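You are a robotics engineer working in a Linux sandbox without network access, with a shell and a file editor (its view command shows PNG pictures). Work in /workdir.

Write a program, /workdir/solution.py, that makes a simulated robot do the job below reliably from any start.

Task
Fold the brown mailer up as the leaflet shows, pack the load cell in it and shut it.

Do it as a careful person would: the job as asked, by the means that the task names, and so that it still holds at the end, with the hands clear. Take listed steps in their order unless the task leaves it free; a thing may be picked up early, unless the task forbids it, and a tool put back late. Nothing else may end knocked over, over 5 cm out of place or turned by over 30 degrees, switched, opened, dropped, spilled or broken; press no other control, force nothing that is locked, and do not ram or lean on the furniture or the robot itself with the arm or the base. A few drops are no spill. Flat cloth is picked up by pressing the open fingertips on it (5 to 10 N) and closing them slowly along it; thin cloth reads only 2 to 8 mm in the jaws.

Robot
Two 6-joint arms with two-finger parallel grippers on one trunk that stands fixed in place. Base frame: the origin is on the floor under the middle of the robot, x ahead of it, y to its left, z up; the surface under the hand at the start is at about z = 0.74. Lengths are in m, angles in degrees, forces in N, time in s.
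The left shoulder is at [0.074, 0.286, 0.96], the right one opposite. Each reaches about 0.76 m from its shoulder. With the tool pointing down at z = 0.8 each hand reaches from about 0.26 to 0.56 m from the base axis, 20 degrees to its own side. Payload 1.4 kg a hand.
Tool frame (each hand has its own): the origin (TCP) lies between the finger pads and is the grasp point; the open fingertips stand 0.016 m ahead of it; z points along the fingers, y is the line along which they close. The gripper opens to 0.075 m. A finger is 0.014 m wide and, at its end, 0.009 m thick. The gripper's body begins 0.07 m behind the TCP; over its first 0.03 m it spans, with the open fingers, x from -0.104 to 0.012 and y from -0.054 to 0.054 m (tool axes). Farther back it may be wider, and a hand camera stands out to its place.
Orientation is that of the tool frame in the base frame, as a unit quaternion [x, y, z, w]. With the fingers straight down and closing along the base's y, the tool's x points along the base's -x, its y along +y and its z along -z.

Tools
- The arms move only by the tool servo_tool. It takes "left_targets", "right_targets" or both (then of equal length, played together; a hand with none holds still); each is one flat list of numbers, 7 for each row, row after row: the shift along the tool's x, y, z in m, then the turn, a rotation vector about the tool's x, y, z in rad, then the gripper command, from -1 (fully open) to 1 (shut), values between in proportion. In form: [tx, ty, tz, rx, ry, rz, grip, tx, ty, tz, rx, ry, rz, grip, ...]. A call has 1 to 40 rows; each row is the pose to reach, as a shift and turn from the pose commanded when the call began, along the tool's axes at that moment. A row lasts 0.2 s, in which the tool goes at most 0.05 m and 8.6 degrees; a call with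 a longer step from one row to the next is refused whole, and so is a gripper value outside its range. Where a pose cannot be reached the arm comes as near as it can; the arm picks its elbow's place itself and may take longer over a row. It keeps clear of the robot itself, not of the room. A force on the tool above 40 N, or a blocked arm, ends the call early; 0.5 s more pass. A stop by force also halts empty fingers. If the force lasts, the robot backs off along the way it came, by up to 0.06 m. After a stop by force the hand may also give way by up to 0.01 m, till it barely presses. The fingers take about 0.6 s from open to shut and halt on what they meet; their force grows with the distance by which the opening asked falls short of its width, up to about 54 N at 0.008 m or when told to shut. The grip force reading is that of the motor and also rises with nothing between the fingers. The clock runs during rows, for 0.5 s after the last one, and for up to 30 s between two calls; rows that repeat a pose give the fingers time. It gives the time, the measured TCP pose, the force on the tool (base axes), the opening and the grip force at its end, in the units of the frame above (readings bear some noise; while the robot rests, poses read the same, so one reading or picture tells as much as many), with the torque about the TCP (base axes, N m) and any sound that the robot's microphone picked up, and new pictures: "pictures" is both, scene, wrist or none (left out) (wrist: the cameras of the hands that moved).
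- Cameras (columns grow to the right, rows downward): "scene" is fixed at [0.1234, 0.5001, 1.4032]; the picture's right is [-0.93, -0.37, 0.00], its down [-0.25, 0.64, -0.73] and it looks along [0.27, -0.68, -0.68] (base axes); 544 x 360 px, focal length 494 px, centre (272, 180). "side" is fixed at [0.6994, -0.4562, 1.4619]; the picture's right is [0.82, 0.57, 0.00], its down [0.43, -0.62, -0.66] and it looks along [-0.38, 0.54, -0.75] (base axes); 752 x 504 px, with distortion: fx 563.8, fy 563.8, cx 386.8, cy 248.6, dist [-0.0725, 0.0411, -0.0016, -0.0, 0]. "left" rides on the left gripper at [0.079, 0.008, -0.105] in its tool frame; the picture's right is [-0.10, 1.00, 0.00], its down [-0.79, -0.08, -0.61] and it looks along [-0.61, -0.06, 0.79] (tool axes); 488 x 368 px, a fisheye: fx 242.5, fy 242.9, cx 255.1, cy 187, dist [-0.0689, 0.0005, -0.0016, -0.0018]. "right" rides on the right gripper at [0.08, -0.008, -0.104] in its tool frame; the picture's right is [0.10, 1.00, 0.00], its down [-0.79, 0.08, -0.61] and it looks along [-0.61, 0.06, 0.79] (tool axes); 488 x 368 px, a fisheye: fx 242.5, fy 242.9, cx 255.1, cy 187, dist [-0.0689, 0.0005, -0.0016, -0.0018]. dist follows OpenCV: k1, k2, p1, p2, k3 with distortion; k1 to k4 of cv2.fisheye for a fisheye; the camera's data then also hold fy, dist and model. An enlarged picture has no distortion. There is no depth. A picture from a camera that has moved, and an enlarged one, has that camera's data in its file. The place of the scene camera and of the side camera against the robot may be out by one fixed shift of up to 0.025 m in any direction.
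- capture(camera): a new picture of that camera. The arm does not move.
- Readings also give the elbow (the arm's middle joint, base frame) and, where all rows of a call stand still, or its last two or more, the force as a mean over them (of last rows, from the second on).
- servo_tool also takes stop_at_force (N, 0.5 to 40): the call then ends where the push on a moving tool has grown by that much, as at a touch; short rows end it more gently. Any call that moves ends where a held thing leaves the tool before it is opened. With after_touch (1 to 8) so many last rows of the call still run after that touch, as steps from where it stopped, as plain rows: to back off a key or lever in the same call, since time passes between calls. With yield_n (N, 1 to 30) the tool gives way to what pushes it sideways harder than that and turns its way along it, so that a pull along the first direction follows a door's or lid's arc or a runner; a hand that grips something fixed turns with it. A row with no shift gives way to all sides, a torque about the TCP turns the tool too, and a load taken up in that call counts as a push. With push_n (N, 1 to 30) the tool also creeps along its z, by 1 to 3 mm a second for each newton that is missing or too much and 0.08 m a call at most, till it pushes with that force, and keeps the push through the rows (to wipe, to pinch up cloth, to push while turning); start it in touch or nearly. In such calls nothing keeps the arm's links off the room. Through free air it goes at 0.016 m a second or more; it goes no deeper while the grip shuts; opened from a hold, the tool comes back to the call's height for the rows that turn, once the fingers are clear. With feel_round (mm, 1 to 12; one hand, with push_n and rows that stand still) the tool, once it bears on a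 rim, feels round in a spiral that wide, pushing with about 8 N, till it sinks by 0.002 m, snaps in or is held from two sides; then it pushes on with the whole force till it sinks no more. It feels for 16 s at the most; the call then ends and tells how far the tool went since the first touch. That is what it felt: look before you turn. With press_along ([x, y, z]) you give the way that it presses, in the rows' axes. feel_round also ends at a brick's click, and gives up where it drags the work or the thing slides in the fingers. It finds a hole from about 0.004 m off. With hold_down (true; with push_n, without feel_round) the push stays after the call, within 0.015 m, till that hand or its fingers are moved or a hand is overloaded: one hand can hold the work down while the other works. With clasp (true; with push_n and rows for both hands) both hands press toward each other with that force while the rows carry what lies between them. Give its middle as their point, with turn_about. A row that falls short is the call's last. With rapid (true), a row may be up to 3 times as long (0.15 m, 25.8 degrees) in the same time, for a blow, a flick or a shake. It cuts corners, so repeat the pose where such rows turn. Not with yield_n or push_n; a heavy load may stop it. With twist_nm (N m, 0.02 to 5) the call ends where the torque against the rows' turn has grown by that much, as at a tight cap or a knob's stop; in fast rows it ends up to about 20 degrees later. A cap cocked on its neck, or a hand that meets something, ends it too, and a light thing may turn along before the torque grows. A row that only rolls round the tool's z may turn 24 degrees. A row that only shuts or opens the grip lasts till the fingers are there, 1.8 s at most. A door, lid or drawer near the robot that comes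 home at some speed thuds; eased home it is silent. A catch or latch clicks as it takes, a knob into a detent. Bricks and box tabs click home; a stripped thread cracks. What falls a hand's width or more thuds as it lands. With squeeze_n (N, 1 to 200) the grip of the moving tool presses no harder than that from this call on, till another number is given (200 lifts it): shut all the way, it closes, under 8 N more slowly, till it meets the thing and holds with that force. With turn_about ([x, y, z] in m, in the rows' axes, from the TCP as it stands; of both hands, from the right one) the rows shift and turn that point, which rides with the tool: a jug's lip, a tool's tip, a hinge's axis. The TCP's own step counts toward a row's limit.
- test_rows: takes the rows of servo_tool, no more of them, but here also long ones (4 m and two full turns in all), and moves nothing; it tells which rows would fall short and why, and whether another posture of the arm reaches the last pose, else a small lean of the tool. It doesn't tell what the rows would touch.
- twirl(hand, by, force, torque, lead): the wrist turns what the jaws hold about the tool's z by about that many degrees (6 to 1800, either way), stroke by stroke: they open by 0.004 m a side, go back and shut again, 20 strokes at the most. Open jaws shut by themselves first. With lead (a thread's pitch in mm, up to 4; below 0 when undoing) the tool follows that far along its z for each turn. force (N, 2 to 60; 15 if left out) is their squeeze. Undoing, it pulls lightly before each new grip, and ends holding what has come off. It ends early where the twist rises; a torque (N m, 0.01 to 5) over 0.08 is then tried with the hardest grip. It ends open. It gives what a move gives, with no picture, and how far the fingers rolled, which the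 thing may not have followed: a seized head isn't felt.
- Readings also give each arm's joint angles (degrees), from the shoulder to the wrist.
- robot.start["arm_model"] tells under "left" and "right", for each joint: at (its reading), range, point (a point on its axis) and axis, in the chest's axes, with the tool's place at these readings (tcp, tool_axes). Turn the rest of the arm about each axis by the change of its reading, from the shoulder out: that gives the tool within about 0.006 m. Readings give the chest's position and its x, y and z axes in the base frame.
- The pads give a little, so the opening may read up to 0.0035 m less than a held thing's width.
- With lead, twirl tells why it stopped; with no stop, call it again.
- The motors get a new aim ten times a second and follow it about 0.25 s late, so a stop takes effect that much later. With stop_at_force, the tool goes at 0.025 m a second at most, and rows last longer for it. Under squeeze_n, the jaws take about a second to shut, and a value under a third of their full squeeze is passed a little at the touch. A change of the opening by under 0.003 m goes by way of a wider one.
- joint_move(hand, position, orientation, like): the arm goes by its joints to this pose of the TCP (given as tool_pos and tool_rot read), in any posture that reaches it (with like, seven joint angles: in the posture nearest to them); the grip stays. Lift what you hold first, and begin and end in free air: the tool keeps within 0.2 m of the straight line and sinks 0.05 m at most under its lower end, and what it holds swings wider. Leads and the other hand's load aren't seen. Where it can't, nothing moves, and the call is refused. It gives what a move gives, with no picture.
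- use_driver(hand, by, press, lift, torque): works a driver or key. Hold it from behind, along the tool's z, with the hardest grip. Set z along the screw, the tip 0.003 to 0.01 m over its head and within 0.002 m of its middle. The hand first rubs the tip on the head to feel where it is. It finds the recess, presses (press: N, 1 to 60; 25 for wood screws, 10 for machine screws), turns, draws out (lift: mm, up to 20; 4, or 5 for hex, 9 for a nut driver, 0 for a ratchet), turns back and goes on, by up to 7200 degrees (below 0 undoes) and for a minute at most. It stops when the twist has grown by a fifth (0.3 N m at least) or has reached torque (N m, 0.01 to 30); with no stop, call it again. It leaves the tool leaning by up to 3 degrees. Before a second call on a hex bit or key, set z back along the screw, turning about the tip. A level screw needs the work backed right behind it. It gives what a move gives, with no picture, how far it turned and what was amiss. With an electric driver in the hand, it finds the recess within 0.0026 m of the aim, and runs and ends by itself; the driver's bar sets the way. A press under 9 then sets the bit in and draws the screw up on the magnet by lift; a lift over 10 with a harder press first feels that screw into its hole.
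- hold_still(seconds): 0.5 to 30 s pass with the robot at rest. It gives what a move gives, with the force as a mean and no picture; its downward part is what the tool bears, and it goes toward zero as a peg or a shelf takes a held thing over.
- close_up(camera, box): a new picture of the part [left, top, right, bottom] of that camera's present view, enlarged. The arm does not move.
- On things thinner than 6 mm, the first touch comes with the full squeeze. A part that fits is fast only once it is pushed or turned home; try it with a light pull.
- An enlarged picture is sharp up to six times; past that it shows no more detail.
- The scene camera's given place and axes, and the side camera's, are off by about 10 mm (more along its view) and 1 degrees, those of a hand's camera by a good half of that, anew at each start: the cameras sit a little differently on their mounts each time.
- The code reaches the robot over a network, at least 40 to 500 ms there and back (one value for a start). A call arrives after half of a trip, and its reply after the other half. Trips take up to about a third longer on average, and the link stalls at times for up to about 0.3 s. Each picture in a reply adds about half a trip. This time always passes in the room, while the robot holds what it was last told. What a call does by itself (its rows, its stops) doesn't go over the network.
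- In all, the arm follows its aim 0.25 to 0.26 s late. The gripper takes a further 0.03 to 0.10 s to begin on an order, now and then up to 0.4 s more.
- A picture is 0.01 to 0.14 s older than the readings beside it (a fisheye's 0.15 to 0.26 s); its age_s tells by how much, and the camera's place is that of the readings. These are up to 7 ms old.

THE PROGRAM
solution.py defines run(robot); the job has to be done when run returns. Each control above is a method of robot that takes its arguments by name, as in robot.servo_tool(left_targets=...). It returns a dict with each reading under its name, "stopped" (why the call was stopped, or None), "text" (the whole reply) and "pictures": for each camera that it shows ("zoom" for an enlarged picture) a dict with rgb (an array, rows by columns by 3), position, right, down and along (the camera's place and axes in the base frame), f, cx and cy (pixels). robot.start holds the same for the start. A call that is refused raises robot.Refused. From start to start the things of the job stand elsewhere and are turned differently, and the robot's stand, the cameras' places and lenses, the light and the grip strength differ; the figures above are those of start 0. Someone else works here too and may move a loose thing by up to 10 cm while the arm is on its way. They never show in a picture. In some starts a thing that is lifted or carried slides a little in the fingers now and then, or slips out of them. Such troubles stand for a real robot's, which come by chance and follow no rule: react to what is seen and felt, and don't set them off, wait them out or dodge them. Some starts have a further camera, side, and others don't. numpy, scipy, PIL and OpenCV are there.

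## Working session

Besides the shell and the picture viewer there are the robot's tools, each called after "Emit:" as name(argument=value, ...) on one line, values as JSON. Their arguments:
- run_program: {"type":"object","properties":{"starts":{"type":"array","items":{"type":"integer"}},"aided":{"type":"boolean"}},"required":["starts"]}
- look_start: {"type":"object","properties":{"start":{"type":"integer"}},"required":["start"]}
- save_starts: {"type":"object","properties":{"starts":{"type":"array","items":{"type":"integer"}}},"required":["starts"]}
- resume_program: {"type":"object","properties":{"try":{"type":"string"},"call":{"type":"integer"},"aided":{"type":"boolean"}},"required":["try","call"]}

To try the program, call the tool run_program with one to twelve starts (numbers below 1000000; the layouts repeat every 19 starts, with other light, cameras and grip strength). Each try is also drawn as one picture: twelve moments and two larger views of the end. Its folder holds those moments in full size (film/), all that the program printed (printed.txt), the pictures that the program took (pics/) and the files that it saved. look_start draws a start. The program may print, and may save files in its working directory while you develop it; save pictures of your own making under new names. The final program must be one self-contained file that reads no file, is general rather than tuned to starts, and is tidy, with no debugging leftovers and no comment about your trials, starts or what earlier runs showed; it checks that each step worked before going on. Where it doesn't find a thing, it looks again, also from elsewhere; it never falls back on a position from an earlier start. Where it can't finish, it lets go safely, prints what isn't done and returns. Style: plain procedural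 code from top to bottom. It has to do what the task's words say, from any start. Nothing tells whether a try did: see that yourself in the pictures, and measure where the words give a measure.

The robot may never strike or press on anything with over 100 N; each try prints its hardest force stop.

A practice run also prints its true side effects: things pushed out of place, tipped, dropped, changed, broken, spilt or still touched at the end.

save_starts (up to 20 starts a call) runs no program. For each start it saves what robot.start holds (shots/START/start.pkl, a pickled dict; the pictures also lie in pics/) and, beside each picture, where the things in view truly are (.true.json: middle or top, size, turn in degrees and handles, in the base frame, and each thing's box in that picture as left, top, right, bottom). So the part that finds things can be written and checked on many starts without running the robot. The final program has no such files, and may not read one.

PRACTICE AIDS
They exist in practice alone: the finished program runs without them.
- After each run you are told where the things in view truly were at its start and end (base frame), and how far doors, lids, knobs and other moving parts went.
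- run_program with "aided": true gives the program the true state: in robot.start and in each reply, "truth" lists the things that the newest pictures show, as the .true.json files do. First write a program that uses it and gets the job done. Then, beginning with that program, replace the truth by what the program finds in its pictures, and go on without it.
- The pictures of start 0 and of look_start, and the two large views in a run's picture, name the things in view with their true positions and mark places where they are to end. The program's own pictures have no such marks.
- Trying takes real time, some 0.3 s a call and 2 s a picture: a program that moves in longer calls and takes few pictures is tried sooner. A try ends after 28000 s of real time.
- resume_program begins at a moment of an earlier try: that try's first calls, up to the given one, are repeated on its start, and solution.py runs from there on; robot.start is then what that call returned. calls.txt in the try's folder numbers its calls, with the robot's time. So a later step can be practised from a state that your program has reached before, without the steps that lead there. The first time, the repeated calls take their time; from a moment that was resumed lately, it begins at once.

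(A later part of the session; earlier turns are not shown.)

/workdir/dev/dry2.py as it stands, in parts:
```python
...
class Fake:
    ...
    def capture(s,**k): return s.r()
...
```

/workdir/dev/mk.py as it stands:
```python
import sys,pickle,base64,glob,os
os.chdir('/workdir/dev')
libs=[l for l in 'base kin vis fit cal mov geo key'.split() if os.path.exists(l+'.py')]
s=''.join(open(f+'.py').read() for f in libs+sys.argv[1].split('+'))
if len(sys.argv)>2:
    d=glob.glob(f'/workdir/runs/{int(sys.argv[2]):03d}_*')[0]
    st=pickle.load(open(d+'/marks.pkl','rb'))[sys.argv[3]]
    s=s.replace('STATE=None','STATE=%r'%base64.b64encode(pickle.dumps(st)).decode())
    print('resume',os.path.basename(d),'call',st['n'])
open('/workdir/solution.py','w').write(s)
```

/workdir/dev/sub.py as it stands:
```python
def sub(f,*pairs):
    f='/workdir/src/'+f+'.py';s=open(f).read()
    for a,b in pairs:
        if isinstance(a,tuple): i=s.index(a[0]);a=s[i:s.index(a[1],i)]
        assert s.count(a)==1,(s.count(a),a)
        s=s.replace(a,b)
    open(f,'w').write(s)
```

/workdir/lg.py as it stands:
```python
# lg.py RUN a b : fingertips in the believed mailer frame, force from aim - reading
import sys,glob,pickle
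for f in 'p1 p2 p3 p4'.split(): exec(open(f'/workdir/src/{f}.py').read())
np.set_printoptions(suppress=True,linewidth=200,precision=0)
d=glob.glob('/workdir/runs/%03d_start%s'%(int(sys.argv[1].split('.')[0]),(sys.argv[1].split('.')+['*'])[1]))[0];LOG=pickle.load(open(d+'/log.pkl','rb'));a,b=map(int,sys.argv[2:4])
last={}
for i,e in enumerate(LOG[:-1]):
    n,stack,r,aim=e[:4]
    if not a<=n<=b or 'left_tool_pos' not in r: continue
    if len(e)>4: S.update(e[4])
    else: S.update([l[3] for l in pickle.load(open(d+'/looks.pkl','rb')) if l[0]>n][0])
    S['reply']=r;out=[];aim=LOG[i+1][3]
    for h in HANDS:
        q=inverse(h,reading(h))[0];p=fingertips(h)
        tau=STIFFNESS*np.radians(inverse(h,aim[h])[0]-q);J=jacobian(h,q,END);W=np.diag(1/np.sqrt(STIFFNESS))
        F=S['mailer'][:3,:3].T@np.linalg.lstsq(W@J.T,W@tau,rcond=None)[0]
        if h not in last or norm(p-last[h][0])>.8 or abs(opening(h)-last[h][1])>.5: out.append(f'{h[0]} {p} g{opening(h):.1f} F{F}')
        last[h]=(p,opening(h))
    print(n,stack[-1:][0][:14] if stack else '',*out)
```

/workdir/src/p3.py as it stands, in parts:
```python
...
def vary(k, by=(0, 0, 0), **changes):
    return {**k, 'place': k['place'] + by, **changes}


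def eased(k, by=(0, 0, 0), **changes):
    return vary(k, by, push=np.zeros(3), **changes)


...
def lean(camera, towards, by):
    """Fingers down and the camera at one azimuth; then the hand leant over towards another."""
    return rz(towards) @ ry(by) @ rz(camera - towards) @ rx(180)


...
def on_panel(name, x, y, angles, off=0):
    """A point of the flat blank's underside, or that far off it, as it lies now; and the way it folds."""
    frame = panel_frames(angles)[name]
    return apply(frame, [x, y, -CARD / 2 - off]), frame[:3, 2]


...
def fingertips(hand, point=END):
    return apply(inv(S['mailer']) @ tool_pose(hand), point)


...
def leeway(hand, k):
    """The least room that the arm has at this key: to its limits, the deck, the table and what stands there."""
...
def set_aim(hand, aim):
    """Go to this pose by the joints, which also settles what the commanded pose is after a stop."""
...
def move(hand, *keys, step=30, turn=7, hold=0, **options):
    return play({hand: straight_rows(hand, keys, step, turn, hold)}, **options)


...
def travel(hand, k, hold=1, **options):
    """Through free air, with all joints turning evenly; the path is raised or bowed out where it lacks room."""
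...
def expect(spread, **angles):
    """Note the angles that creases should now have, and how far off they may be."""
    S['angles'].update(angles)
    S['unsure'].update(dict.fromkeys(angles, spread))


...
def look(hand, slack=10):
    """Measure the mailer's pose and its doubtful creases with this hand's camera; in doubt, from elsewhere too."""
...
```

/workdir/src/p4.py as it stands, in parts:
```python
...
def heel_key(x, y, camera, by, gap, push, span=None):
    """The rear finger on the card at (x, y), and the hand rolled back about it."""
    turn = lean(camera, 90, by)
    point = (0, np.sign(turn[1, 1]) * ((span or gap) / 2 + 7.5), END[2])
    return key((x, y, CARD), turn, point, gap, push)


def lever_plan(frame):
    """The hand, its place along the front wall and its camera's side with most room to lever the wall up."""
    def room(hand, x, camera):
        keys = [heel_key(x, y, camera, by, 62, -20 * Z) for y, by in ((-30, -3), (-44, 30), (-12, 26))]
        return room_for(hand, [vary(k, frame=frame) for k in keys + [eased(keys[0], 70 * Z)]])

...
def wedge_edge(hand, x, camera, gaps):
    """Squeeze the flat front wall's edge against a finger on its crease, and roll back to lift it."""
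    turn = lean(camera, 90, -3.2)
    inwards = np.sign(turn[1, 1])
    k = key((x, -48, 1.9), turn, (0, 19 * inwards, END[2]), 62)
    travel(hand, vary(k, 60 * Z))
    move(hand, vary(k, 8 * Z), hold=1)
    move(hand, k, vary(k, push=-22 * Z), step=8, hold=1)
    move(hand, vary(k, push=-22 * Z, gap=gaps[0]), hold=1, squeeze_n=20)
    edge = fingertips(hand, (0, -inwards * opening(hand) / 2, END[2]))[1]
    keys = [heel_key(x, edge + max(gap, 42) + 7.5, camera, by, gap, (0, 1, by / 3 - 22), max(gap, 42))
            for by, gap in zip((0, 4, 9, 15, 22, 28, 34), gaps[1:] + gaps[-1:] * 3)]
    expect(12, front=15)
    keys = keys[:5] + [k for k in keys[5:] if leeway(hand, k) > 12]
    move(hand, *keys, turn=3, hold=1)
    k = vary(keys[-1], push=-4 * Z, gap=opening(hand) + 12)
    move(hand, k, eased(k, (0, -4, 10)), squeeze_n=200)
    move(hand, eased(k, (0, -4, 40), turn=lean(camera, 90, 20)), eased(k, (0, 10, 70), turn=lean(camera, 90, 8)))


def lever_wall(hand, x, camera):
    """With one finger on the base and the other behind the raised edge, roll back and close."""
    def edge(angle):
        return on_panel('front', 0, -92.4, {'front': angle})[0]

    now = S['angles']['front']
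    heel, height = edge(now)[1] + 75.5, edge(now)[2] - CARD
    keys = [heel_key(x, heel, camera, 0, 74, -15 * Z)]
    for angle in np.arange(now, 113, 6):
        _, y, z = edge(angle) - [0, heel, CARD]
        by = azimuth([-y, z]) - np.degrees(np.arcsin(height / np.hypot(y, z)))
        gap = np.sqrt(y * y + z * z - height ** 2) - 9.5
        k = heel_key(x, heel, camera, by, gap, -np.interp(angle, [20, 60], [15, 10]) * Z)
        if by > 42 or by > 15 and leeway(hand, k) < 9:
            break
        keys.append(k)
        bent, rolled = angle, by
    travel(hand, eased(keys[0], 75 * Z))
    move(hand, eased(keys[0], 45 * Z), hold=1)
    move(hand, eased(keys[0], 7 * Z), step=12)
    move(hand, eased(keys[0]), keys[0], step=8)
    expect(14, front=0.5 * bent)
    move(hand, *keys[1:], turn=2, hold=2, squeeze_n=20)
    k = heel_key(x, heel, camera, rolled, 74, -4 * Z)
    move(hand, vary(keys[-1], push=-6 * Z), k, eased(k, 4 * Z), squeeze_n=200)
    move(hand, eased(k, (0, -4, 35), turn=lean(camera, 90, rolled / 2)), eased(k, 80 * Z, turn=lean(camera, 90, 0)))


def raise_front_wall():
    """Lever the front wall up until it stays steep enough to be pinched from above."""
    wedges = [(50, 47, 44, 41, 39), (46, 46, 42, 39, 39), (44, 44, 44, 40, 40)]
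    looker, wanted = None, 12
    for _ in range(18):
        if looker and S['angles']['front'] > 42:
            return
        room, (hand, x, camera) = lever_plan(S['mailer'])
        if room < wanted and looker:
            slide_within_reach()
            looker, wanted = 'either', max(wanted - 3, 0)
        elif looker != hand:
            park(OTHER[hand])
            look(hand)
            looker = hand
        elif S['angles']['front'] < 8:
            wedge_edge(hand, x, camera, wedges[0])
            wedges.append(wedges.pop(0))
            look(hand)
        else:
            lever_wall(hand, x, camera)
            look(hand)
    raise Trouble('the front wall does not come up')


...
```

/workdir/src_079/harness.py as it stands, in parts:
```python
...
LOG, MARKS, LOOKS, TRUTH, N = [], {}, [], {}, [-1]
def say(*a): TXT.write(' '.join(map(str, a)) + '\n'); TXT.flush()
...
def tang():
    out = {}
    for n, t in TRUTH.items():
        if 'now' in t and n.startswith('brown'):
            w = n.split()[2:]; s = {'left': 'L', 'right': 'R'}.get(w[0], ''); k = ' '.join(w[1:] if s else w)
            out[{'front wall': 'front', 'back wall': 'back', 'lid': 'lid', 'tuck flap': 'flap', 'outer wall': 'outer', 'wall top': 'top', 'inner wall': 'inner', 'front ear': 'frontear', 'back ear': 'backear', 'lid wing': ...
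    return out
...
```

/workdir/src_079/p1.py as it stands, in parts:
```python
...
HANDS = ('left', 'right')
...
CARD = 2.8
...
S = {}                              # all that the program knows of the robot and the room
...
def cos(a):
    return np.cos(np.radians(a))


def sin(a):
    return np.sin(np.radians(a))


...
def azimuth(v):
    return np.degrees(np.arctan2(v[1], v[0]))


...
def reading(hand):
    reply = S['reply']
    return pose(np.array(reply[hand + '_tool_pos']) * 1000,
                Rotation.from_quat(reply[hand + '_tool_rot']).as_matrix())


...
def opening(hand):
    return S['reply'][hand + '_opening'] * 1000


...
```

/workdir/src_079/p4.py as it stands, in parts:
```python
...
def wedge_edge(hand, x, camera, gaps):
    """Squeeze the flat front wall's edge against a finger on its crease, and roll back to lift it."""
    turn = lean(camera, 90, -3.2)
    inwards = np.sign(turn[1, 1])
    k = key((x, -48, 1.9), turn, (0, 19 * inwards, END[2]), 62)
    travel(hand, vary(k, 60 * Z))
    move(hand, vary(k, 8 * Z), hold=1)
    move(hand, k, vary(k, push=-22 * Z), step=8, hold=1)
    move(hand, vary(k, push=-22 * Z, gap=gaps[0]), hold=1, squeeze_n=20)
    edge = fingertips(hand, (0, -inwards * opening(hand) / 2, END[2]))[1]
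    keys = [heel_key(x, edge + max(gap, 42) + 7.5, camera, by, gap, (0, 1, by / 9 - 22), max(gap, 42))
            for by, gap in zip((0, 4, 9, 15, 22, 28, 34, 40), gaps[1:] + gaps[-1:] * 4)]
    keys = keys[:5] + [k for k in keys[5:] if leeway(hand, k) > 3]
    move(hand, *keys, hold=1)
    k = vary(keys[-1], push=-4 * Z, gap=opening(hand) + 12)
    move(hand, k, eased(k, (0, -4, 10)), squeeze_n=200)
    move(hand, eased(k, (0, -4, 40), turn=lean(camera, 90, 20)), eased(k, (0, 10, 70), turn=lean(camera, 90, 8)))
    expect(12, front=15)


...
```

```bash
cd /workdir; for s in 2 4 6 8 9 11 13 14 15 16 17 18; do echo "#### $s $(grep '^== 2' runs/081_start$s/out.txt | cut -d'{' -f2)"; awk '/^== 3/,/^== 4/' runs/081_start$s/out.txt | grep -v "left the tool" | grep -v '^  !' | sed 's/Trying to raise the front wall://; s/look //; s/\[[^]]*\]//2; s/ q.*//' | cut -c1-75 | head -11 | tr -s ' ' | tr '\n' ';'; echo; done
```

```text
#### 2 'tape': -256, 'near': 204, 'left': 216, 'far': 648}
== 3 raise the front wall call 55 t 110.3 ; 58 r [388 -85 -62] ; 67 r [387 -86 -63] front=3/5; 76 r [386 -86 -63] front=13/16; 85 r [385 -87 -62] front=15/16; 94 r [384 -88 -62] front=16/17; 103 r [383 -89 -63] front=15/16; 112 r [381 -90 -63] front=16/17; 120 l [ 402 -103 -63] front=19/17; 123 r [ 403 -102 -62] front=16/17; 132 r [ 402 -102 -62] front=16/18;
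#### 4 

#### 6 'tape': -100, 'near': 160, 'left': 368, 'far': 572}
== 3 raise the front wall call 55 t 106.5 ; 58 l [ 291 226 -119] ; 66 l [ 365 264 -125] ; 74 l [ 372 264 -128] ; 77 l [ 371 264 -128] ; 86 l [ 370 264 -129] front=6/9; 94 l [ 371 266 -129] front=6/9; 97 l [ 370 265 -129] front=8/9; 106 l [ 370 265 -129] front=17/19; 115 l [ 373 262 -129] front=20/20; 124 l [ 373 262 -130] front=21/21;
#### 8 'tape': -140, 'near': 240, 'left': 324, 'far': 660}
== 3 raise the front wall call 55 t 108.5 ; 58 l [343 115 -61] ; 66 l [374 117 -61] ; 69 l [374 117 -61] ; 78 l [374 119 -61] front=13/12; 87 l [374 119 -61] front=15/13; 96 l [374 119 -61] front=17/13; 105 l [386 127 -60] front=31/24; 114 l [401 138 -58] front=30/25; 123 l [417 150 -57] front=31/25; 132 l [448 163 -56] front=29/28;
#### 9 'tape': -244, 'near': 164, 'left': 224, 'far': 556}
== 3 raise the front wall call 55 t 119.2 ; 58 r [261 28 -54] ; 66 l [330 36 -46] ; 74 l [346 38 -42] ; 82 l [349 38 -41] ; 85 l [349 39 -41] ; 94 l [351 40 -41] front=10/10; 103 l [351 40 -41] front=11/11; 112 l [351 39 -41] front=11/12; 121 l [350 38 -41] front=11/12; 130 l [348 37 -41] front=12/11;
#### 11 'tape': -200, 'near': 164, 'left': 268, 'far': 564}
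== 3 raise the front wall call 55 t 108.3 ; 58 l [331 90 160] ; 67 l [330 89 159] front=15/10; 76 l [330 91 160] front=19/10; 85 l [328 86 159] front=23/18; 94 l [323 76 158] front=24/22; 103 l [323 74 158] front=25/22; 112 l [320 67 157] front=25/22; 121 l [318 64 157] front=24/23; 129 l [345 64 158] front=25/23; 132 l [343 63 158] front=23/23;
#### 13 'tape': -84, 'near': 244, 'left': 380, 'far': 692}
== 3 raise the front wall call 43 t 105.7 ; 46 l [401 150 159] ;>> 53 stopped in row 3 (left hand): the force on the tool passed its limit; 61 l [401 148 159] front=2/1; 70 l [401 148 159] front=5/6; 79 l [401 148 159] front=12/17; 88 l [401 149 159] front=14/18; 97 l [401 147 159] front=14/17; 106 l [400 146 159] front=16/18; 115 l [401 144 159] front=19/18;>> 122 stopped in row 3 (left hand): the force on the tool passed its limi;
#### 14 'tape': -36, 'near': 148, 'left': 428, 'far': 532}
== 3 raise the front wall call 55 t 125.1 ; 58 l [239 208 -66] ; 66 l [321 255 -36] ; 74 l [324 255 -35] ; 82 l [326 255 -34] ; 90 l [328 256 -34] ; 98 l [329 256 -33] ; 106 l [330 256 -33] ; 114 l [331 257 -32] ; 122 l [331 257 -32] ; 130 l [333 257 -31] ;
#### 15 'tape': -80, 'near': 188, 'left': 384, 'far': 644}
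== 3 raise the front wall call 55 t 129.7 ; 58 r [323 109 -63] ; 66 l [387 106 -64] ; 69 l [387 106 -64] ;>> 76 stopped in row 3 (left hand): the force on the tool passed its limit; 84 l [389 107 -64] front=1/1; 93 l [390 108 -65] front=2/0; 102 l [390 108 -64] front=2/0; 111 l [392 108 -64] front=8/8; 120 l [392 108 -64] front=18/18; 129 l [390 107 -65] front=27/19;
#### 16 'tape': -140, 'near': 196, 'left': 324, 'far': 564}
== 3 raise the front wall call 63 t 123.6 ; 66 l [352 103 -56] ; 74 l [369 102 -49] ; 77 l [370 102 -49] ; 86 l [372 104 -49] front=1/0; 95 l [370 102 -49] front=5/4; 104 l [370 102 -49] front=13/13; 113 l [370 101 -49] front=16/14; 122 l [369 101 -49] front=17/14; 131 l [370 102 -49] front=15/14; 140 l [372 103 -49] front=20/15;
#### 17 'tape': -36, 'near': 244, 'left': 428, 'far': 668}
== 3 raise the front wall call 43 t 97.8 ; 46 l [487 190 132] ; 55 l [486 189 132] front=9/5; 64 l [485 189 132] front=11/6; 73 l [481 185 132] front=31/21; 82 l [460 168 133] front=34/23; 91 l [440 150 134] front=33/23; 100 l [422 133 135] front=28/23; 109 l [412 121 135] front=22/23; 118 l [407 117 136] front=22/23; 127 l [397 106 136] front=28/23;
#### 18 'tape': -104, 'near': 300, 'left': 364, 'far': 756}
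== 3 raise the front wall call 55 t 120.5 ; 58 l [ 420 116 -122] ; 67 l [ 419 116 -122] front=3/4; 76 l [ 416 118 -122] front=13/15; 85 l [ 416 119 -122] front=15/16; 94 l [ 415 119 -122] front=14/15; 103 l [ 415 120 -122] front=16/16; 112 l [ 414 121 -122] front=14/15; 121 l [ 413 121 -122] front=14/16; 130 l [ 411 123 -122] front=15/16; 139 l [ 412 123 -122] front=13/15;
```

```bash
cd /workdir && cat dev/fw.py; python3 dev/fw.py 81.18:68:84; python3 dev/fw.py 79.3:68:84; grep -v "left the tool" runs/081_start4/out.txt | cut -c1-160 | head -20
```

```text
import sys,glob,pickle
exec(open('/workdir/dev/ld.py').read())
for spec in sys.argv[1:]:
    r,a,b=spec.split(':');LOG=pickle.load(open(rundir(r)+'/log.pkl','rb'));print('##',r)
    for i,e in enumerate(LOG[:-1]):
        if not int(a)<=e[0]<=int(b) or 'left_tool_pos' not in e[2] or e[1][-1] in('snapshot','park','set_aim','stand_back'): continue
        S.update(e[4]);S['reply']=e[2];aim=LOG[i+1][3]
        h=min(HANDS,key=lambda h:reading(h)[2,3])
        q=inverse(h,reading(h))[0];tau=STIFFNESS*np.radians(inverse(h,aim[h])[0]-q);J=jacobian(h,q,END);W=np.diag(1/np.sqrt(STIFFNESS))
        F=S['mailer'][:3,:3].T@np.linalg.lstsq(W@J.T,W@tau,rcond=None)[0]
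        T=inv(S['mailer'])@tool_pose(h);g=opening(h);tips=apply(T,[[0,-g/2-4,17.5],[0,g/2+4,17.5]]);tips=tips[tips[:,1].argsort()]
        print(e[0],e[1][-1][:6],h[0],*tips,'g%.1f'%g,'Fest',F,'read',S['mailer'][:3,:3].T@np.array(e[2][h+'_wrist_force']),'q',q,'STOP' if e[2]['stopped'] else '')
## 81.18
68 wedge_ l [  23. -101.   60.] [ 23. -31.  64.] g62.0 Fest [-0.  0. -1.] read [0. 0. 0.] q [ 21.  22. 117.  38.  91.  82.] 
69 wedge_ l [ 22. -99.   9.] [ 22. -30.  13.] g62.0 Fest [ 0.  0. -1.] read [1. 0. 1.] q [ 21.  30. 120.  27.  91.  83.] 
70 wedge_ l [  20. -110.   -3.] [ 20. -41.  -2.] g61.2 Fest [ -0.  -2. -21.] read [ 1.  2. 21.] q [ 21.  32. 121.  27.  92.  83.] 
71 wedge_ l [  21. -105.   -2.] [ 21. -48.  -1.] g48.7 Fest [ -0.  -1. -22.] read [-1. -1. 20.] q [ 21.  31. 121.  27.  92.  83.] 
72 wedge_ l [ 21. -91.  30.] [ 21. -50.   4.] g40.9 Fest [  0.  -1. -11.] read [ 1. -9. 11.] q [23. 61. 70. 83. 95. 86.] 
73 wedge_ l [  23. -107.   44.] [ 23. -57.   9.] g52.7 Fest [-0.  1.  1.] read [-2.  4. -2.] q [24. 60. 71. 85. 95. 86.] 
74 wedge_ l [ 22. -99.  80.] [ 22. -39.  71.] g52.7 Fest [ 0. -0.  1.] read [-0.  5. -1.] q [ 22.  30. 102.  57.  93.  84.] 
77 lever_ l [  23. -101.   79.] [ 24. -18.  80.] g74.8 Fest [-0. -0. -1.] read [-0.  1.  0.] q [ 22.  23. 111.  47.  91.  83.] 
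78 lever_ l [  22. -101.   49.] [ 22. -18.  50.] g74.8 Fest [ 0.  0. -1.] read [1. 1. 1.] q [ 22.  27. 113.  41.  91.  83.] 
79 lever_ l [  23. -101.   12.] [ 23. -18.  12.] g74.8 Fest [-0.  0. -1.] read [ 2. -3.  2.] q [ 22.  32. 115.  33.  91.  83.] 
80 lever_ l [  21. -109.    1.] [ 21. -26.  -0.] g74.8 Fest [ -0.  -2. -14.] read [ 1.  2. 14.] q [ 22.  34. 116.  32.  92.  83.] 
81 lever_ l [ 22. -80.  37.] [ 23. -26.   4.] g55.9 Fest [-0. -1. -9.] read [ 0. -4.  9.] q [24. 62. 66. 84. 95. 86.] 
82 lever_ l [ 23. -94.  50.] [ 23. -24.   7.] g74.1 Fest [-0.  1.  1.] read [-2. 10. -3.] q [24. 60. 68. 84. 95. 86.] 
83 lever_ l [  22. -100.   82.] [ 22. -18.  82.] g74.1 Fest [-0. -0.  1.] read [-0.  5. -0.] q [ 22.  24. 109.  48.  91.  83.] 
## 79.3
68 lever_ l [  22. -100.   80.] [ 23. -17.  80.] g74.8 Fest [-0. -0. -1.] read [1. 1. 1.] q [16. 31. 99. 53. 90. 50.] 
69 lever_ l [  23. -101.   49.] [ 24. -19.  50.] g74.8 Fest [-0. -0. -1.] read [-2.  4.  1.] q [ 16.  34. 102.  48.  90.  50.] 
70 lever_ l [  22. -100.   11.] [ 23. -18.  12.] g74.8 Fest [-0. -0. -1.] read [ 0. -0.  3.] q [ 16.  39. 104.  40.  90.  50.] 
71 lever_ l [  22. -107.    2.] [ 22. -25.   0.] g74.8 Fest [  1.  -3. -16.] read [-1.  3. 15.] q [ 16.  40. 104.  40.  91.  50.] 
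72 lever_ l [ 22. -83.  40.] [ 22. -28.   3.] g58.6 Fest [  1.  -2. -15.] read [ 0. -1. 14.] q [ 24.  70.  51.  92. 105.  62.] 
73 lever_ l [ 25. -96.  49.] [ 26. -25.   8.] g74.3 Fest [-1.  1.  0.] read [-0. -0. -1.] q [ 23.  63.  60.  87. 104.  60.] 
74 lever_ l [  23. -102.   82.] [ 23. -19.  81.] g74.3 Fest [-0. -0.  1.] read [-5.  6. -1.] q [16. 31. 98. 55. 90. 50.] 
77 lever_ l [ 21. -98.  80.] [ 22. -16.  81.] g74.3 Fest [ 0. -0. -1.] read [ 5. -6.  1.] q [17. 31. 98. 54. 90. 50.] 
78 lever_ l [  22. -101.   52.] [ 23. -19.  52.] g74.3 Fest [ 0.  0. -2.] read [ 1. -0.  1.] q [ 17.  34. 101.  48.  90.  50.] 
79 lever_ l [ 21. -99.  13.] [ 21. -17.  13.] g74.3 Fest [ 0.  0. -2.] read [1. 1. 3.] q [ 16.  39. 103.  41.  90.  50.] 
80 lever_ l [  23. -105.    2.] [ 23. -22.   0.] g74.3 Fest [  1.  -3. -16.] read [-2.  1. 15.] q [ 17.  40. 104.  40.  91.  51.] 
81 lever_ l [ 22. -79.  34.] [ 22. -26.   3.] g53.6 Fest [  1.  -2. -15.] read [ 1. -3. 16.] q [ 23.  67.  56.  87. 104.  61.] 
82 lever_ l [ 25. -99.  48.] [ 26. -28.   7.] g74.5 Fest [-1.  2.  1.] read [-5.  8.  4.] q [ 23.  63.  61.  87. 104.  60.] 
83 lever_ l [ 22. -99.  80.] [ 22. -16.  79.] g74.6 Fest [-0. -0.  2.] read [-3.  5.  0.] q [17. 32. 98. 54. 90. 51.] 
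== 0 find the blank call 0 t 0.0 
== 1 calibrate the arms call 10 t 10.1 
>> 39 Trying to calibrate the arms: too few good views of the blank.
>> 73 Trying to calibrate the arms: too few good views of the blank.
>> 107 Trying to calibrate the arms: too few good views of the blank.
>> 141 Trying to calibrate the arms: too few good views of the blank.
>> 175 Trying to calibrate the arms: too few good views of the blank.
FAILED 1
```

```bash
cd /workdir && cat mk.py && cat crop.py && head -c 600 runs/081_start18/calls.txt && sed -n 54,58p runs/081_start18/calls.txt | cut -c1-100; python3 lg.py 81.18 76 86 | cut -c1-200
```

```text
# mk.py [clean] [until=N] [from=RUN:STEP] [extra=file]
import sys,pickle,base64,glob
s=''.join(open(f'/workdir/src/p{i}.py').read() for i in (1,2,3,4));a=dict((x.split('=')+[1])[:2] for x in sys.argv[1:])
if 'clean' not in a:
    s+=open('/workdir/src/harness.py').read()
    if 'until' in a: s=s.replace('UNTIL = None','UNTIL = '+a['until'])
    if 'trace' in a: s=s.replace('TRACE = []','TRACE = %r'%a['trace'].split(','))
    if 'budget' in a: s=s.replace('BUDGET = 190','BUDGET = '+a['budget'])
    if 'once' in a: s=s.replace('TRIES = 3','TRIES = 1')
    if 'cam' in a: s=s.replace("CAM = 'scene'",'CAM = %r'%a['cam'])
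    if 'from' in a:
        M=[]
        for f in a['from'].split(','):
            r,k=f.split(':');d=glob.glob('/workdir/runs/%03d_start%s'%(int(r.split('.')[0]),(r.split('.')+['*'])[1]))[0];m=pickle.load(open(d+'/marks.pkl','rb'))[int(k)];M.append(m);print('resume',d.split('/')[-1],'call',m[1])
        s=s.replace('STATE = None','STATE = %r'%base64.b64encode(pickle.dumps(M)).decode())
    if 'extra' in a: s+=open(a['extra']).read()
compile(s,'solution.py','exec');open('/workdir/solution.py','w').write(s)
# crop.py RUN.START x0 y0 x1 y1 cols n1 n2 ... -> /tmp/s.jpg
import cv2,numpy as np,sys,glob
d=glob.glob('/workdir/runs/%03d_start%s'%(int(sys.argv[1].split('.')[0]),(sys.argv[1].split('.')+['*'])[1]))[0]
x0,y0,x1,y1,cols=map(int,sys.argv[2:7]);ims=[]
for f in sys.argv[7:]:
    im=cv2.imread(f'{d}/tr{int(f):03d}.jpg')[y0:y1,x0:x1]; im=cv2.resize(im,(360,int(360*(y1-y0)/(x1-x0))),interpolation=cv2.INTER_CUBIC); im=(255*(im/255.)**.7).astype(np.uint8)
    cv2.putText(im,str(f),(4,16),0,0.6,(0,255,255),1); ims.append(im)
while len(ims)%cols: ims.append(ims[0]*0)
cv2.imwrite('/tmp/s.jpg',np.vstack([np.hstack(ims[i:i+cols]) for i in range(0,len(ims),cols)]))
1 1.0 s servo_tool
2 3.0 s servo_tool
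3 3.9 s joint_move
4 5.0 s servo_tool
5 7.4 s servo_tool
6 8.4 s joint_move
7 10.0 s servo_tool
8 10.2 s capture
9 12.0 s servo_tool
10 12.2 s capture
11 14.9 s servo_tool
12 20.4 s servo_tool
13 20.7 s capture
14 24.8 s servo_tool
15 25.0 s capture
16 28.3 s servo_tool
17 28.6 s capture
18 32.6 s servo_tool
19 32.8 s capture
20 36.4 s servo_tool
21 36.7 s capture
22 39.8 s servo_tool
23 40.0 s capture
24 43.4 s servo_tool
25 48.9 s servo_tool
26 49.1 s capture
27 52.0 s servo_tool
28 52.2 s capture
29 55.8 s servo_tool
30 56.0 s capture
31 60.2 s servo_to54 116.0 s capture
55 120.5 s servo_tool
56 121.7 s servo_tool
57 125.0 s servo_tool
58 125.2 s capture
77 lever_wall l [ 23. -59.  79.] g74.8 F[-0. -0. -1.] r [477. 139. 249.] g74.9 F[ 0. -0.  0.]
78 lever_wall l [ 22. -60.  49.] g74.8 F[ 0.  0. -1.]
79 lever_wall l [ 23. -59.  12.] g74.8 F[-0.  0. -1.]
80 lever_wall l [ 21. -67.   0.] g74.8 F[ -0.  -2. -14.]
81 lever_wall l [ 22. -53.  20.] g55.9 F[-0. -1. -9.]
82 lever_wall l [ 23. -59.  29.] g74.1 F[-0.  1.  1.]
83 lever_wall l [ 22. -59.  82.] g74.1 F[-0. -0.  1.]
84 snapshot l [-11. -46. 128.] g74.1 F[ 0. -0.  1.]
86 lever_wall l [ 23. -59.  79.] g74.1 F[-0. -0. -1.] r [477. 141. 249.] g74.9 F[ 0. -0.  0.]
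```

```bash
cd /workdir && cat > dev/x_lever.py <<'EOF'

def lever2(hand, x, camera, push, tight, per, turn, squeeze=20):
    def edge(angle):
        return on_panel('front', 0, -92.4, {'front': angle})[0]
    now = S['angles']['front']
    heel, height = edge(now)[1] + 75.5, edge(now)[2] - CARD
    keys = [heel_key(x, heel, camera, 0, 74, -push * Z)]; AN=[now]
    for angle in np.arange(now, 113, 6):
        _, y, z = edge(angle) - [0, heel, CARD]
        by = azimuth([-y, z]) - np.degrees(np.arcsin(height / np.hypot(y, z)))
        k = heel_key(x, heel, camera, by, np.sqrt(y * y + z * z - height ** 2) - tight, -push * Z)
        if by > 42 or by > 15 and leeway(hand, k) < 9: break
        keys.append(k); AN.append(angle)
        bent, rolled = angle, by
    travel(hand, eased(keys[0], 75 * Z))
    move(hand, eased(keys[0], 45 * Z), hold=1)
    move(hand, eased(keys[0], 7 * Z), step=12)
    move(hand, eased(keys[0]), keys[0], step=8)
    expect(14, front=0.5 * bent)
    for i in range(1, len(keys), per):
        move(hand, *keys[i:i+per], turn=turn, squeeze_n=squeeze)
        k = keys[i:i+per][-1]
        r = S['robot'].capture(camera='scene'); cv2.imwrite(f'tr{N[0]:03d}.jpg', r['pictures']['scene']['rgb'][..., ::-1])
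        t = TRUTH.get('brown mailer', {}); g = opening(hand)
        say(N[0], 'plan %.0f' % AN[i:i+per][-1], 'true', tang().get('front'), 'gap %.1f/%.1f' % (k['gap'], g), 'grip', S['reply'][hand+'_grip_force'], fingertips(hand, [[0,-g/2,17.5],[0,g/2,17.5]]).round(1).tolist(), t.get('centre'), t.get('tilt'))
    k = heel_key(x, heel, camera, rolled, 74, -4 * Z)
    move(hand, vary(keys[-1], push=-6 * Z), k, eased(k, 4 * Z), squeeze_n=200)
    move(hand, eased(k, (0, -4, 35), turn=lean(camera, 90, rolled / 2)), eased(k, 80 * Z, turn=lean(camera, 90, 0)))
def xstep():
    S['reply'] = S['robot'].start
    for h in HANDS: S['gap'][h] = opening(h); set_aim(h, reading(h))
    expect(12, front=15); look('left')
    for v in ((10, 9.5, 2, 2), (16, 9.5, 2, 2), (16, 9.5, 2, 2)):
        _, (hand, x, camera) = lever_plan(S['mailer']); say(v)
        lever2(hand, x, camera, *v); look(hand)
STEPS = STEPS[:3] + (('x', xstep),)
EOF
python3 mk.py from=81.18:3 once extra=dev/x_lever.py
```

```text
resume 081_start18 call 55
```

Emit:
resume_program(try="081_start18", call=76, aided=true)

```text
start 18: the program ran to its end; ended at 190 s after 13 calls; force stops 1, the hardest at 40 N; side effects: cell box is still touched; picture: runs/082_start18/film.png
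truly, at the start (base frame, m): brown mailer middle [0.419, 0.126, 0.741], turned -120.0 degrees; load cell middle [0.665, -0.032, 0.758], turned 155.0 degrees; brown mailer inside top [0.423, 0.124, 0.743], turned -120.0 degrees; brown mailer right inner wall middle [0.342, -0.006, 0.741], turned to -0.0 degrees (shut 90.0, open 0.0); brown mailer right wall top middle [0.356, 0.017, 0.741], turned to -0.0 degrees (shut 90.0, open 0.0); brown mailer right outer wall middle [0.37, 0.041, 0.741], turned to -0.0 degrees (shut 90.0, open 0.0); brown mailer front wall middle [0.361, 0.16, 0.741], turned to 0.0 degrees (shut 90.0, open 0.0); brown mailer right back ear middle [0.433, 0.015, 0.741], turned to 0.0 degrees (shut 90.0, open 0.0); brown mailer right front ear middle [0.317, 0.083, 0.741], turned to -0.0 degrees (shut 90.0, open 0.0); brown mailer left front ear middle [0.406, 0.236, 0.741], turned to -0.0 degrees (shut 90.0, open 0.0); brown mailer right lid wing middle [0.496, -0.011, 0.741], turned to 0.0 degrees (shut 90.0, open 0.0); brown mailer left outer wall middle [0.469, 0.21, 0.741], turned to -0.0 degrees (shut 90.0, open 0.0); red cable nut middle [0.535, -0.327, 0.897], turned -90.0 degrees; brown mailer back wall middle [0.479, 0.091, 0.741], turned to -0.0 degrees (shut 90.0, open 0.0); blue head plate middle [0.535, -0.327, 0.869], turned -90.0 degrees; brown mailer left wall top middle [0.483, 0.234, 0.741], turned to -0.0 degrees (shut 90.0, open 0.0)
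truly, at the end (base frame, m): brown mailer middle [0.416, 0.128, 0.741], turned -121.0 degrees; load cell middle [0.605, -0.091, 0.758], turned 127.0 degrees; brown mailer inside top [0.42, 0.126, 0.743], turned -121.0 degrees; brown mailer front wall middle [0.359, 0.162, 0.749], turned to 18.4 degrees (shut 90.0, open 0.0); brown mailer right front ear middle [0.315, 0.086, 0.749], turned to 0.0 degrees (shut 90.0, open 0.0); brown mailer right outer wall middle [0.367, 0.044, 0.742], turned to 0.9 degrees (shut 90.0, open 0.0); brown mailer left front ear middle [0.405, 0.238, 0.749], turned to 0.0 degrees (shut 90.0, open 0.0); brown mailer right wall top middle [0.352, 0.02, 0.742], turned to -0.0 degrees (shut 90.0, open 0.0); brown mailer back wall middle [0.476, 0.093, 0.742], turned to 0.0 degrees (shut 90.0, open 0.0); brown mailer left outer wall middle [0.466, 0.213, 0.742], turned to 0.0 degrees (shut 90.0, open 0.0); brown mailer right back ear middle [0.429, 0.018, 0.742], turned to 0.0 degrees (shut 90.0, open 0.0); brown mailer right inner wall middle [0.339, -0.003, 0.743], turned to -0.0 degrees (shut 90.0, open 0.0); brown mailer left wall top middle [0.481, 0.236, 0.742], turned to -0.0 degrees (shut 90.0, open 0.0); brown mailer left back ear middle [0.519, 0.17, 0.742], turned to 0.1 degrees (shut 90.0, open 0.0); brown mailer left inner wall middle [0.494, 0.26, 0.742], turned to -0.0 degrees (shut 90.0, open 0.0); brown mailer lid middle [0.533, 0.059, 0.742], turned to 0.0 degrees (shut 90.0, open 0.0)
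truly, parts that move: brown mailer right inner wall turns from 90 (shut) to 0 (open) degrees: -0 at the start, -0 to -0 on the way, -0 at the end; brown mailer right wall top turns from 90 (shut) to 0 (open) degrees: -0 at the start, -0 to -0 on the way, -0 at the end; brown mailer right outer wall turns from 90 (shut) to 0 (open) degrees: -0 at the start, -0 to 0.9 on the way, 0.9 at the end; brown mailer front wall turns from 90 (shut) to 0 (open) degrees: 0 at the start, 0 to 42.7 on the way, 18.4 at the end; brown mailer right back ear turns from 90 (shut) to 0 (open) degrees: 0 at the start, 0 to 0 on the way, 0 at the end; brown mailer right front ear turns from 90 (shut) to 0 (open) degrees: -0 at the start, -0 to -0 on the way, 0 at the end; brown mailer left front ear turns from 90 (shut) to 0 (open) degrees: -0 at the start, -0 to -0 on the way, 0 at the end; brown mailer right lid wing turns from 90 (shut) to 0 (open) degrees: 0 at the start, 0 to 0 on the way, 0 at the end
```

```bash
cd /workdir && grep -v "left the tool" runs/082*/out.txt | cut -c1-190
```

```text
== 3 x call 55 t 120.5 
  59 look l [ 417  118 -122] [ 0.6 -9.7 -1.2] front=14/16 q 1.00
(10, 9.5, 2, 2)
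65 plan 20 true 18.2 gap 65.4/66.3 grip 2.9 [[21.8, -29.9, 1.0], [21.6, -96.0, 6.9]] [0.415, 0.129, 0.741] 0
  ! 66 ['lever2'] stopped stopped in row 4 (left hand): the force on the tool passed its limit at 40 N (the readings are from after the 
>> 68 stopped in row 4 (left hand): the force on the tool passed its limit at 40 N (the readings are from after the stop); the commanded pose is now the measured one
FAILED 3
```

```bash
cd /workdir && python3 dev/fw.py 82.18:60:69; python3 - <<'EOF'
import pickle,glob
for d in sorted(glob.glob('/workdir/runs/0[78]*/log.pkl')):
    if int(d.split('/')[-2][:3])<78: continue
    L=pickle.load(open(d,'rb'))
    for e in L:
        s=e[2].get('stopped')
        if s and 'left the tool' not in s:
            h='left' if 'left hand' in s else 'right'
            print(d.split('/')[-2],e[0],e[1][-1:],s[11:18],s[18:70].split(': ')[-1][:22],e[2][h+'_wrist_force'],e[2][h+'_ft_torque'],e[2][h+'_joint angles'])
EOF
python3 -c "
import pickle
L=pickle.load(open('/workdir/runs/082_start18/log.pkl','rb'))
print({k:v for k,v in [e for e in L if e[0]==66][0][2].items() if k not in('truth','pictures') and not k.startswith('right')})"
```

```text
## 82.18
60 lever2 l [  23. -101.   79.] [ 23. -18.  79.] g75.1 Fest [-0. -0. -1.] read [ 1. -3.  0.] q [ 22.  23. 110.  47.  91.  83.] 
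61 lever2 l [  23. -101.   50.] [ 23. -18.  50.] g75.1 Fest [ 0.  0. -1.] read [-1.  1.  1.] q [ 22.  27. 113.  41.  91.  83.] 
62 lever2 l [  22. -101.   11.] [ 23. -18.  11.] g75.1 Fest [-0.  0. -1.] read [-0.  1.  2.] q [ 22.  32. 115.  33.  91.  83.] 
63 lever2 l [  21. -107.    2.] [ 21. -24.   0.] g75.1 Fest [ 0. -1. -9.] read [0. 1. 9.] q [ 22.  34. 116.  32.  92.  83.] 
64 lever2 l [  22. -100.    7.] [ 22. -26.   1.] g66.3 Fest [  0.  -1. -10.] read [-1. -1. 10.] q [ 22.  37. 110.  40.  92.  83.] 
66 lever2 l [  23. -100.   15.] [ 24. -28.   2.] g65.1 Fest [  0.  -2. -12.] read [-0.  2.  1.] q [ 22.  40. 103.  48.  92.  83.] STOP
079_start0 83 ['lever_wall'] row 12  the force on the tool  [-0.2, 0.5, 1.1] [0.02, -0.09, -0.06] [39.7, 74.2, 0.0, 41.2, 86.8, 60.6, -42.9]
079_start0 98 ['lever_wall'] row 12  the force on the tool  [0.5, 2.4, 0.0] [0.03, 0.05, -0.05] [39.7, 75.2, 0.0, 38.5, 86.5, 61.7, -40.3]
079_start1 66 ['wedge_edge'] row 1 ( the arm was blocked (h [1.3, -0.4, 0.5] [-0.06, -0.12, -0.01] [39.2, 37.2, 0.0, 122.8, -19.6, 76.3, -110.1]
079_start1 85 ['wedge_edge'] row 9 ( the arm was blocked; t [3.4, -2.9, -1.6] [-0.03, -0.08, -0.05] [39.5, 37.2, 0.0, 122.1, -18.3, 77.1, -109.5]
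079_start1 104 ['wedge_edge'] row 9 ( the arm was blocked; t [0.6, -0.5, -0.1] [-0.08, -0.06, -0.06] [39.7, 38.5, 0.0, 118.8, -15.5, 77.5, -109.4]
079_start1 132 ['lever_wall'] row 5 ( the force on the tool  [1.4, -1.5, -0.7] [0.03, -0.11, 0.02] [43.1, 54.9, 0.0, 74.4, 45.3, 90.2, -109.1]
079_start7 74 ['wedge_edge'] row 3 ( the force on the tool  [0.9, -0.9, 0.3] [0.1, 0.02, -0.03] [48.3, 29.1, 0.0, 123.4, 26.8, 91.9, -43.7]
079_start7 107 ['lever_wall'] row 7 ( the force on the tool  [1.0, -1.3, 0.2] [0.01, -0.15, 0.01] [45.0, 47.0, 0.0, 89.4, 54.7, 83.2, -47.5]
079_start7 122 ['lever_wall'] row 6 ( the force on the tool  [2.2, -1.7, 0.1] [-0.02, -0.13, -0.02] [45.7, 44.8, 0.0, 93.4, 50.0, 85.4, -46.7]
081_start13 51 ['wedge_edge'] row 3 ( the force on the tool  [-4.2, 0.8, 3.4] [0.0, 0.01, -0.02] [14.3, 43.3, 0.0, 98.0, 38.4, 88.8, -7.6]
081_start13 120 ['lever_wall'] row 3 ( the force on the tool  [1.2, 0.1, 0.4] [-0.03, 0.03, 0.0] [17.3, 42.6, 0.0, 98.7, 37.8, 89.4, -5.0]
081_start13 207 ['lever_wall'] row 2 ( the force on the tool  [1.0, -0.3, 0.4] [-0.04, 0.05, -0.07] [18.3, 42.6, 0.0, 98.7, 38.0, 89.3, -4.2]
081_start15 74 ['wedge_edge'] row 3 ( the force on the tool  [-2.1, 3.1, 3.8] [0.03, -0.11, 0.03] [46.5, 44.1, 0.0, 96.0, 36.4, 91.7, -20.6]
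081_start15 224 ['lever_wall'] row 21  the force on the tool  [-9.7, 3.1, -0.9] [-0.09, -0.15, 0.04] [21.4, 75.9, 0.0, 34.0, 78.2, 63.1, -28.9]
081_start17 132 ['lever_wall'] row 2 ( the force on the tool  [0.6, 0.0, 0.8] [0.01, 0.01, 0.02] [24.5, 48.3, 0.0, 87.7, 43.0, 90.0, -21.3]
081_start18 269 ['lever_wall'] row 7 ( the force on the tool  [0.5, 1.2, -0.1] [-0.05, 0.09, 0.0] [14.1, 38.4, 0.0, 106.3, 46.5, 93.1, 75.7]
081_start2 217 ['lever_wall'] row 6 ( the force on the tool  [0.6, -1.5, 1.4] [0.03, 0.07, 0.04] [20.9, 41.2, 0.0, 100.9, 46.3, 88.5, 78.0]
082_start18 66 ['lever2'] row 4 ( the force on the tool  [1.8, -0.9, 1.0] [-0.06, -0.07, 0.04] [22.2, 40.2, 0.0, 103.1, 47.8, 92.2, 83.2]
{'stopped': 'stopped in row 4 (left hand): the force on the tool passed its limit at 40 N (the readings are from after the stop); the commanded pose is now the measured one', 'clock': 187.6, 'left_tool_pos': [0.3548, 0.1397, 0.7647], 'left_tool_rot': [-0.503, 0.858, 0.089, -0.043], 'left_wrist_force': [1.8, -0.9, 1.0], 'left_ft_torque': [-0.06, -0.07, 0.04], 'left_opening': 0.0651, 'left_grip_force': 0.0, 'left_joint angles': [22.2, 40.2, 0.0, 103.1, 47.8, 92.2, 83.2], 'left_elbow': [0.2357, 0.228, 1.1583], "left joints allow a turn about the tool's z of": [210.0, -30.0], 'chest position': [0.0001, -0.0, 0.9599], 'chest axes': [[1.0, 0.0, 0.0], [0.0, 1.0, 0.0], [0.0, 0.0, 1.0]], 'stops so far': '1, the hardest at 40 N', 'stopped in row 4 (left hand)': 'the force on the tool passed its limit at 40 N (the readings are from after the stop); the commanded pose is now the measured one'}
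```

```bash
cd /workdir && grep -rhoa "limit at [0-9]* N" runs/*/out.txt runs/*/printed.txt 2>/dev/null | sort | uniq -c; python3 - <<'EOF'
import pickle,glob
import numpy as np
for r,ns in (('081_start13',(50,51,119,120)),('082_start18',(63,64,66))):
    L=pickle.load(open(f'/workdir/runs/{r}/log.pkl','rb'))
    for e in L:
        if e[0] in ns: print(e[0],e[2]['clock'],e[2]['left_tool_pos'],e[2]['left_wrist_force'],e[2]['left_opening'],e[2]['left_grip_force'],(e[3]['left'][:3,3]).round())
EOF
python3 dev/fw.py 81.13:47:52 81.13:116:121 81.15:70:75
```

```text
     54 limit at 40 N
      2 limit at 42 N
50 120.9 [0.4104, 0.2139, 0.7546] [-1.2, -0.3, 19.0] 0.0524 12.9 [399. 223. 717.]
51 122.5 [0.4084, 0.2139, 0.758] [-4.2, 0.8, 3.4] 0.0529 5.5 [399. 223. 717.]
119 280.6 [0.4048, 0.1987, 0.7566] [0.5, -1.1, 13.2] 0.0745 0.3 [404. 198. 767.]
120 282.1 [0.4033, 0.1955, 0.7595] [1.2, 0.1, 0.4] 0.067 0.0 [400. 210. 732.]
63 183.7 [0.3516, 0.1441, 0.7567] [0.5, -0.6, 9.1] 0.0751 0.0 [356. 140. 766.]
64 185.7 [0.3548, 0.1414, 0.7599] [-0.6, 1.2, 9.9] 0.0663 2.9 [331. 159. 740.]
66 187.6 [0.3548, 0.1397, 0.7647] [1.8, -0.9, 1.0] 0.0651 0.0 [341. 154. 743.]
## 81.13
47 wedge_ l [  21. -102.   59.] [ 22. -33.  63.] g62.0 Fest [ 0.  0. -0.] read [ 3.  1. -0.] q [14. 36. 95. 49. 87. -9.] 
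48 wedge_ l [  20. -104.    9.] [ 20. -34.  13.] g62.0 Fest [ 0.  0. -1.] read [2. 0. 1.] q [13. 42. 97. 40. 87. -9.] 
49 wedge_ l [  21. -105.   -4.] [ 21. -35.  -1.] g61.7 Fest [ -0.  -1. -20.] read [-2.  1. 20.] q [14. 44. 98. 38. 88. -9.] 
50 wedge_ l [  21. -100.   -4.] [ 21. -40.  -2.] g52.4 Fest [ -0.  -1. -20.] read [ 1.  1. 19.] q [14. 44. 98. 38. 88. -8.] 
51 wedge_ l [  23. -100.    0.] [ 23. -39.   1.] g52.9 Fest [ -0.  -1. -22.] read [4. 1. 3.] q [14. 43. 98. 38. 89. -8.] STOP
## 81.13
116 lever_ l [  21. -100.   79.] [ 21. -17.  79.] g74.5 Fest [ 0. -0. -1.] read [6. 1. 1.] q [17. 34. 94. 51. 89. -5.] 
117 lever_ l [ 21. -99.  50.] [ 21. -16.  51.] g74.5 Fest [ 0. -0. -1.] read [-1. -1.  1.] q [17. 37. 96. 46. 89. -5.] 
118 lever_ l [  21. -100.   12.] [ 21. -17.  12.] g74.5 Fest [ 0. -0. -1.] read [4. 2. 3.] q [17. 41. 98. 39. 89. -5.] 
119 lever_ l [  22. -101.   -0.] [ 22. -19.  -1.] g74.5 Fest [ -0.  -2. -13.] read [-1.  1. 13.] q [17. 43. 99. 37. 90. -5.] 
120 lever_ l [ 22. -94.   2.] [ 22. -19.   2.] g67.0 Fest [ -0.  -3. -15.] read [-1. -1.  0.] q [17. 43. 99. 38. 89. -5.] STOP
## 81.15
70 wedge_ l [  22. -102.   60.] [ 22. -32.  64.] g61.8 Fest [ 0.  0. -1.] read [-1.  0.  0.] q [ 47.  37.  93.  46.  93. -20.] 
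71 wedge_ l [  23. -102.    9.] [ 23. -32.  13.] g61.8 Fest [-0.  0. -1.] read [0. 0. 1.] q [ 47.  43.  96.  37.  93. -20.] 
72 wedge_ l [  22. -105.   -4.] [ 22. -35.  -2.] g62.0 Fest [  1.  -1. -20.] read [-1. -0. 19.] q [ 47.  44.  97.  35.  92. -20.] 
73 wedge_ l [  22. -101.   -4.] [ 21. -41.  -2.] g52.3 Fest [  1.  -1. -21.] read [ 1.  0. 19.] q [ 47.  44.  97.  35.  92. -20.] 
74 wedge_ l [ 20. -96.   0.] [ 20. -41.   2.] g47.3 Fest [  1.  -1. -22.] read [-4. -1.  4.] q [ 46.  44.  96.  36.  92. -21.] STOP
```

```bash
cd /workdir && python3 - <<'EOF'
exec(open('dev/sub.py').read())
sub('p4',
("(0, 1, by / 3 - 22)","(0, 1, by / 9 - 22)"),
("    move(hand, *keys, turn=3, hold=1)\n    k = vary(keys[-1], push=-4 * Z, gap=opening","    move(hand, *keys, hold=1)\n    k = vary(keys[-1], push=-4 * Z, gap=opening"),
("((-30, -3), (-44, 30), (-12, 26))","((-30, -3), (-44, 28), (-17, 24))"),
(("def lever_wall(","def raise_front_wall("),'''def lever_wall(hand, x, camera):
    """With one finger on the base and the other pressed on the raised edge, roll back; then close on the wall."""
    def at(by, angle, pinch):
        edge = on_panel('front', 0, -92.4, {'front': angle})[0] - [0, heel, CARD]
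        span = edge @ [0, -cos(by), sin(by)] - 7.5
        return heel_key(x, heel, camera, by, span - pinch, (0, 2, -15), span)

    now, heel = S['angles']['front'], -17
    rolls = [0, 6, 12, 18] + [by for by in (22, 26) if leeway(hand, at(by, 50, 0)) > 9 and now + 2.4 * by < 90]
    rising = [at(by, now + 1.4 * by, 8) for by in rolls]
    closing = [at(rolls[-1], angle, 4) for angle in np.linspace(now + 1.4 * rolls[-1], 108, 7)[1:]]
    k = heel_key(x, heel, camera, 0, 75, -15 * Z)
    travel(hand, eased(k, 75 * Z))
    move(hand, eased(k, 45 * Z), hold=1)
    move(hand, eased(k, 7 * Z), step=12)
    move(hand, eased(k), k, step=8)
    expect(16, front=42)
    move(hand, rising[0], hold=1, squeeze_n=10)
    move(hand, *rising[1:], hold=1)
    move(hand, *closing, hold=4)
    k = heel_key(x, heel, camera, rolls[-1], 72, -4 * Z)
    move(hand, vary(closing[-1], push=-8 * Z), k, eased(k, 4 * Z), step=10, squeeze_n=200)
    move(hand, eased(k, (0, -4, 35), turn=lean(camera, 90, 10)), eased(k, 80 * Z, turn=lean(camera, 90, 0)))


'''))
EOF
cat > dev/x_lever.py <<'EOF'

def xstep():
    S['reply'] = S['robot'].start
    for h in HANDS: S['gap'][h] = opening(h); set_aim(h, reading(h))
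    expect(12, front=15); look('left')
    _, (hand, x, camera) = lever_plan(S['mailer'])
    lever_wall(hand, x, camera); look(hand)
STEPS = STEPS[:3] + (('x', xstep),)
EOF
python3 mk.py from=81.18:3 once trace=lever_wall extra=dev/x_lever.py
```

```text
resume 081_start18 call 55
```

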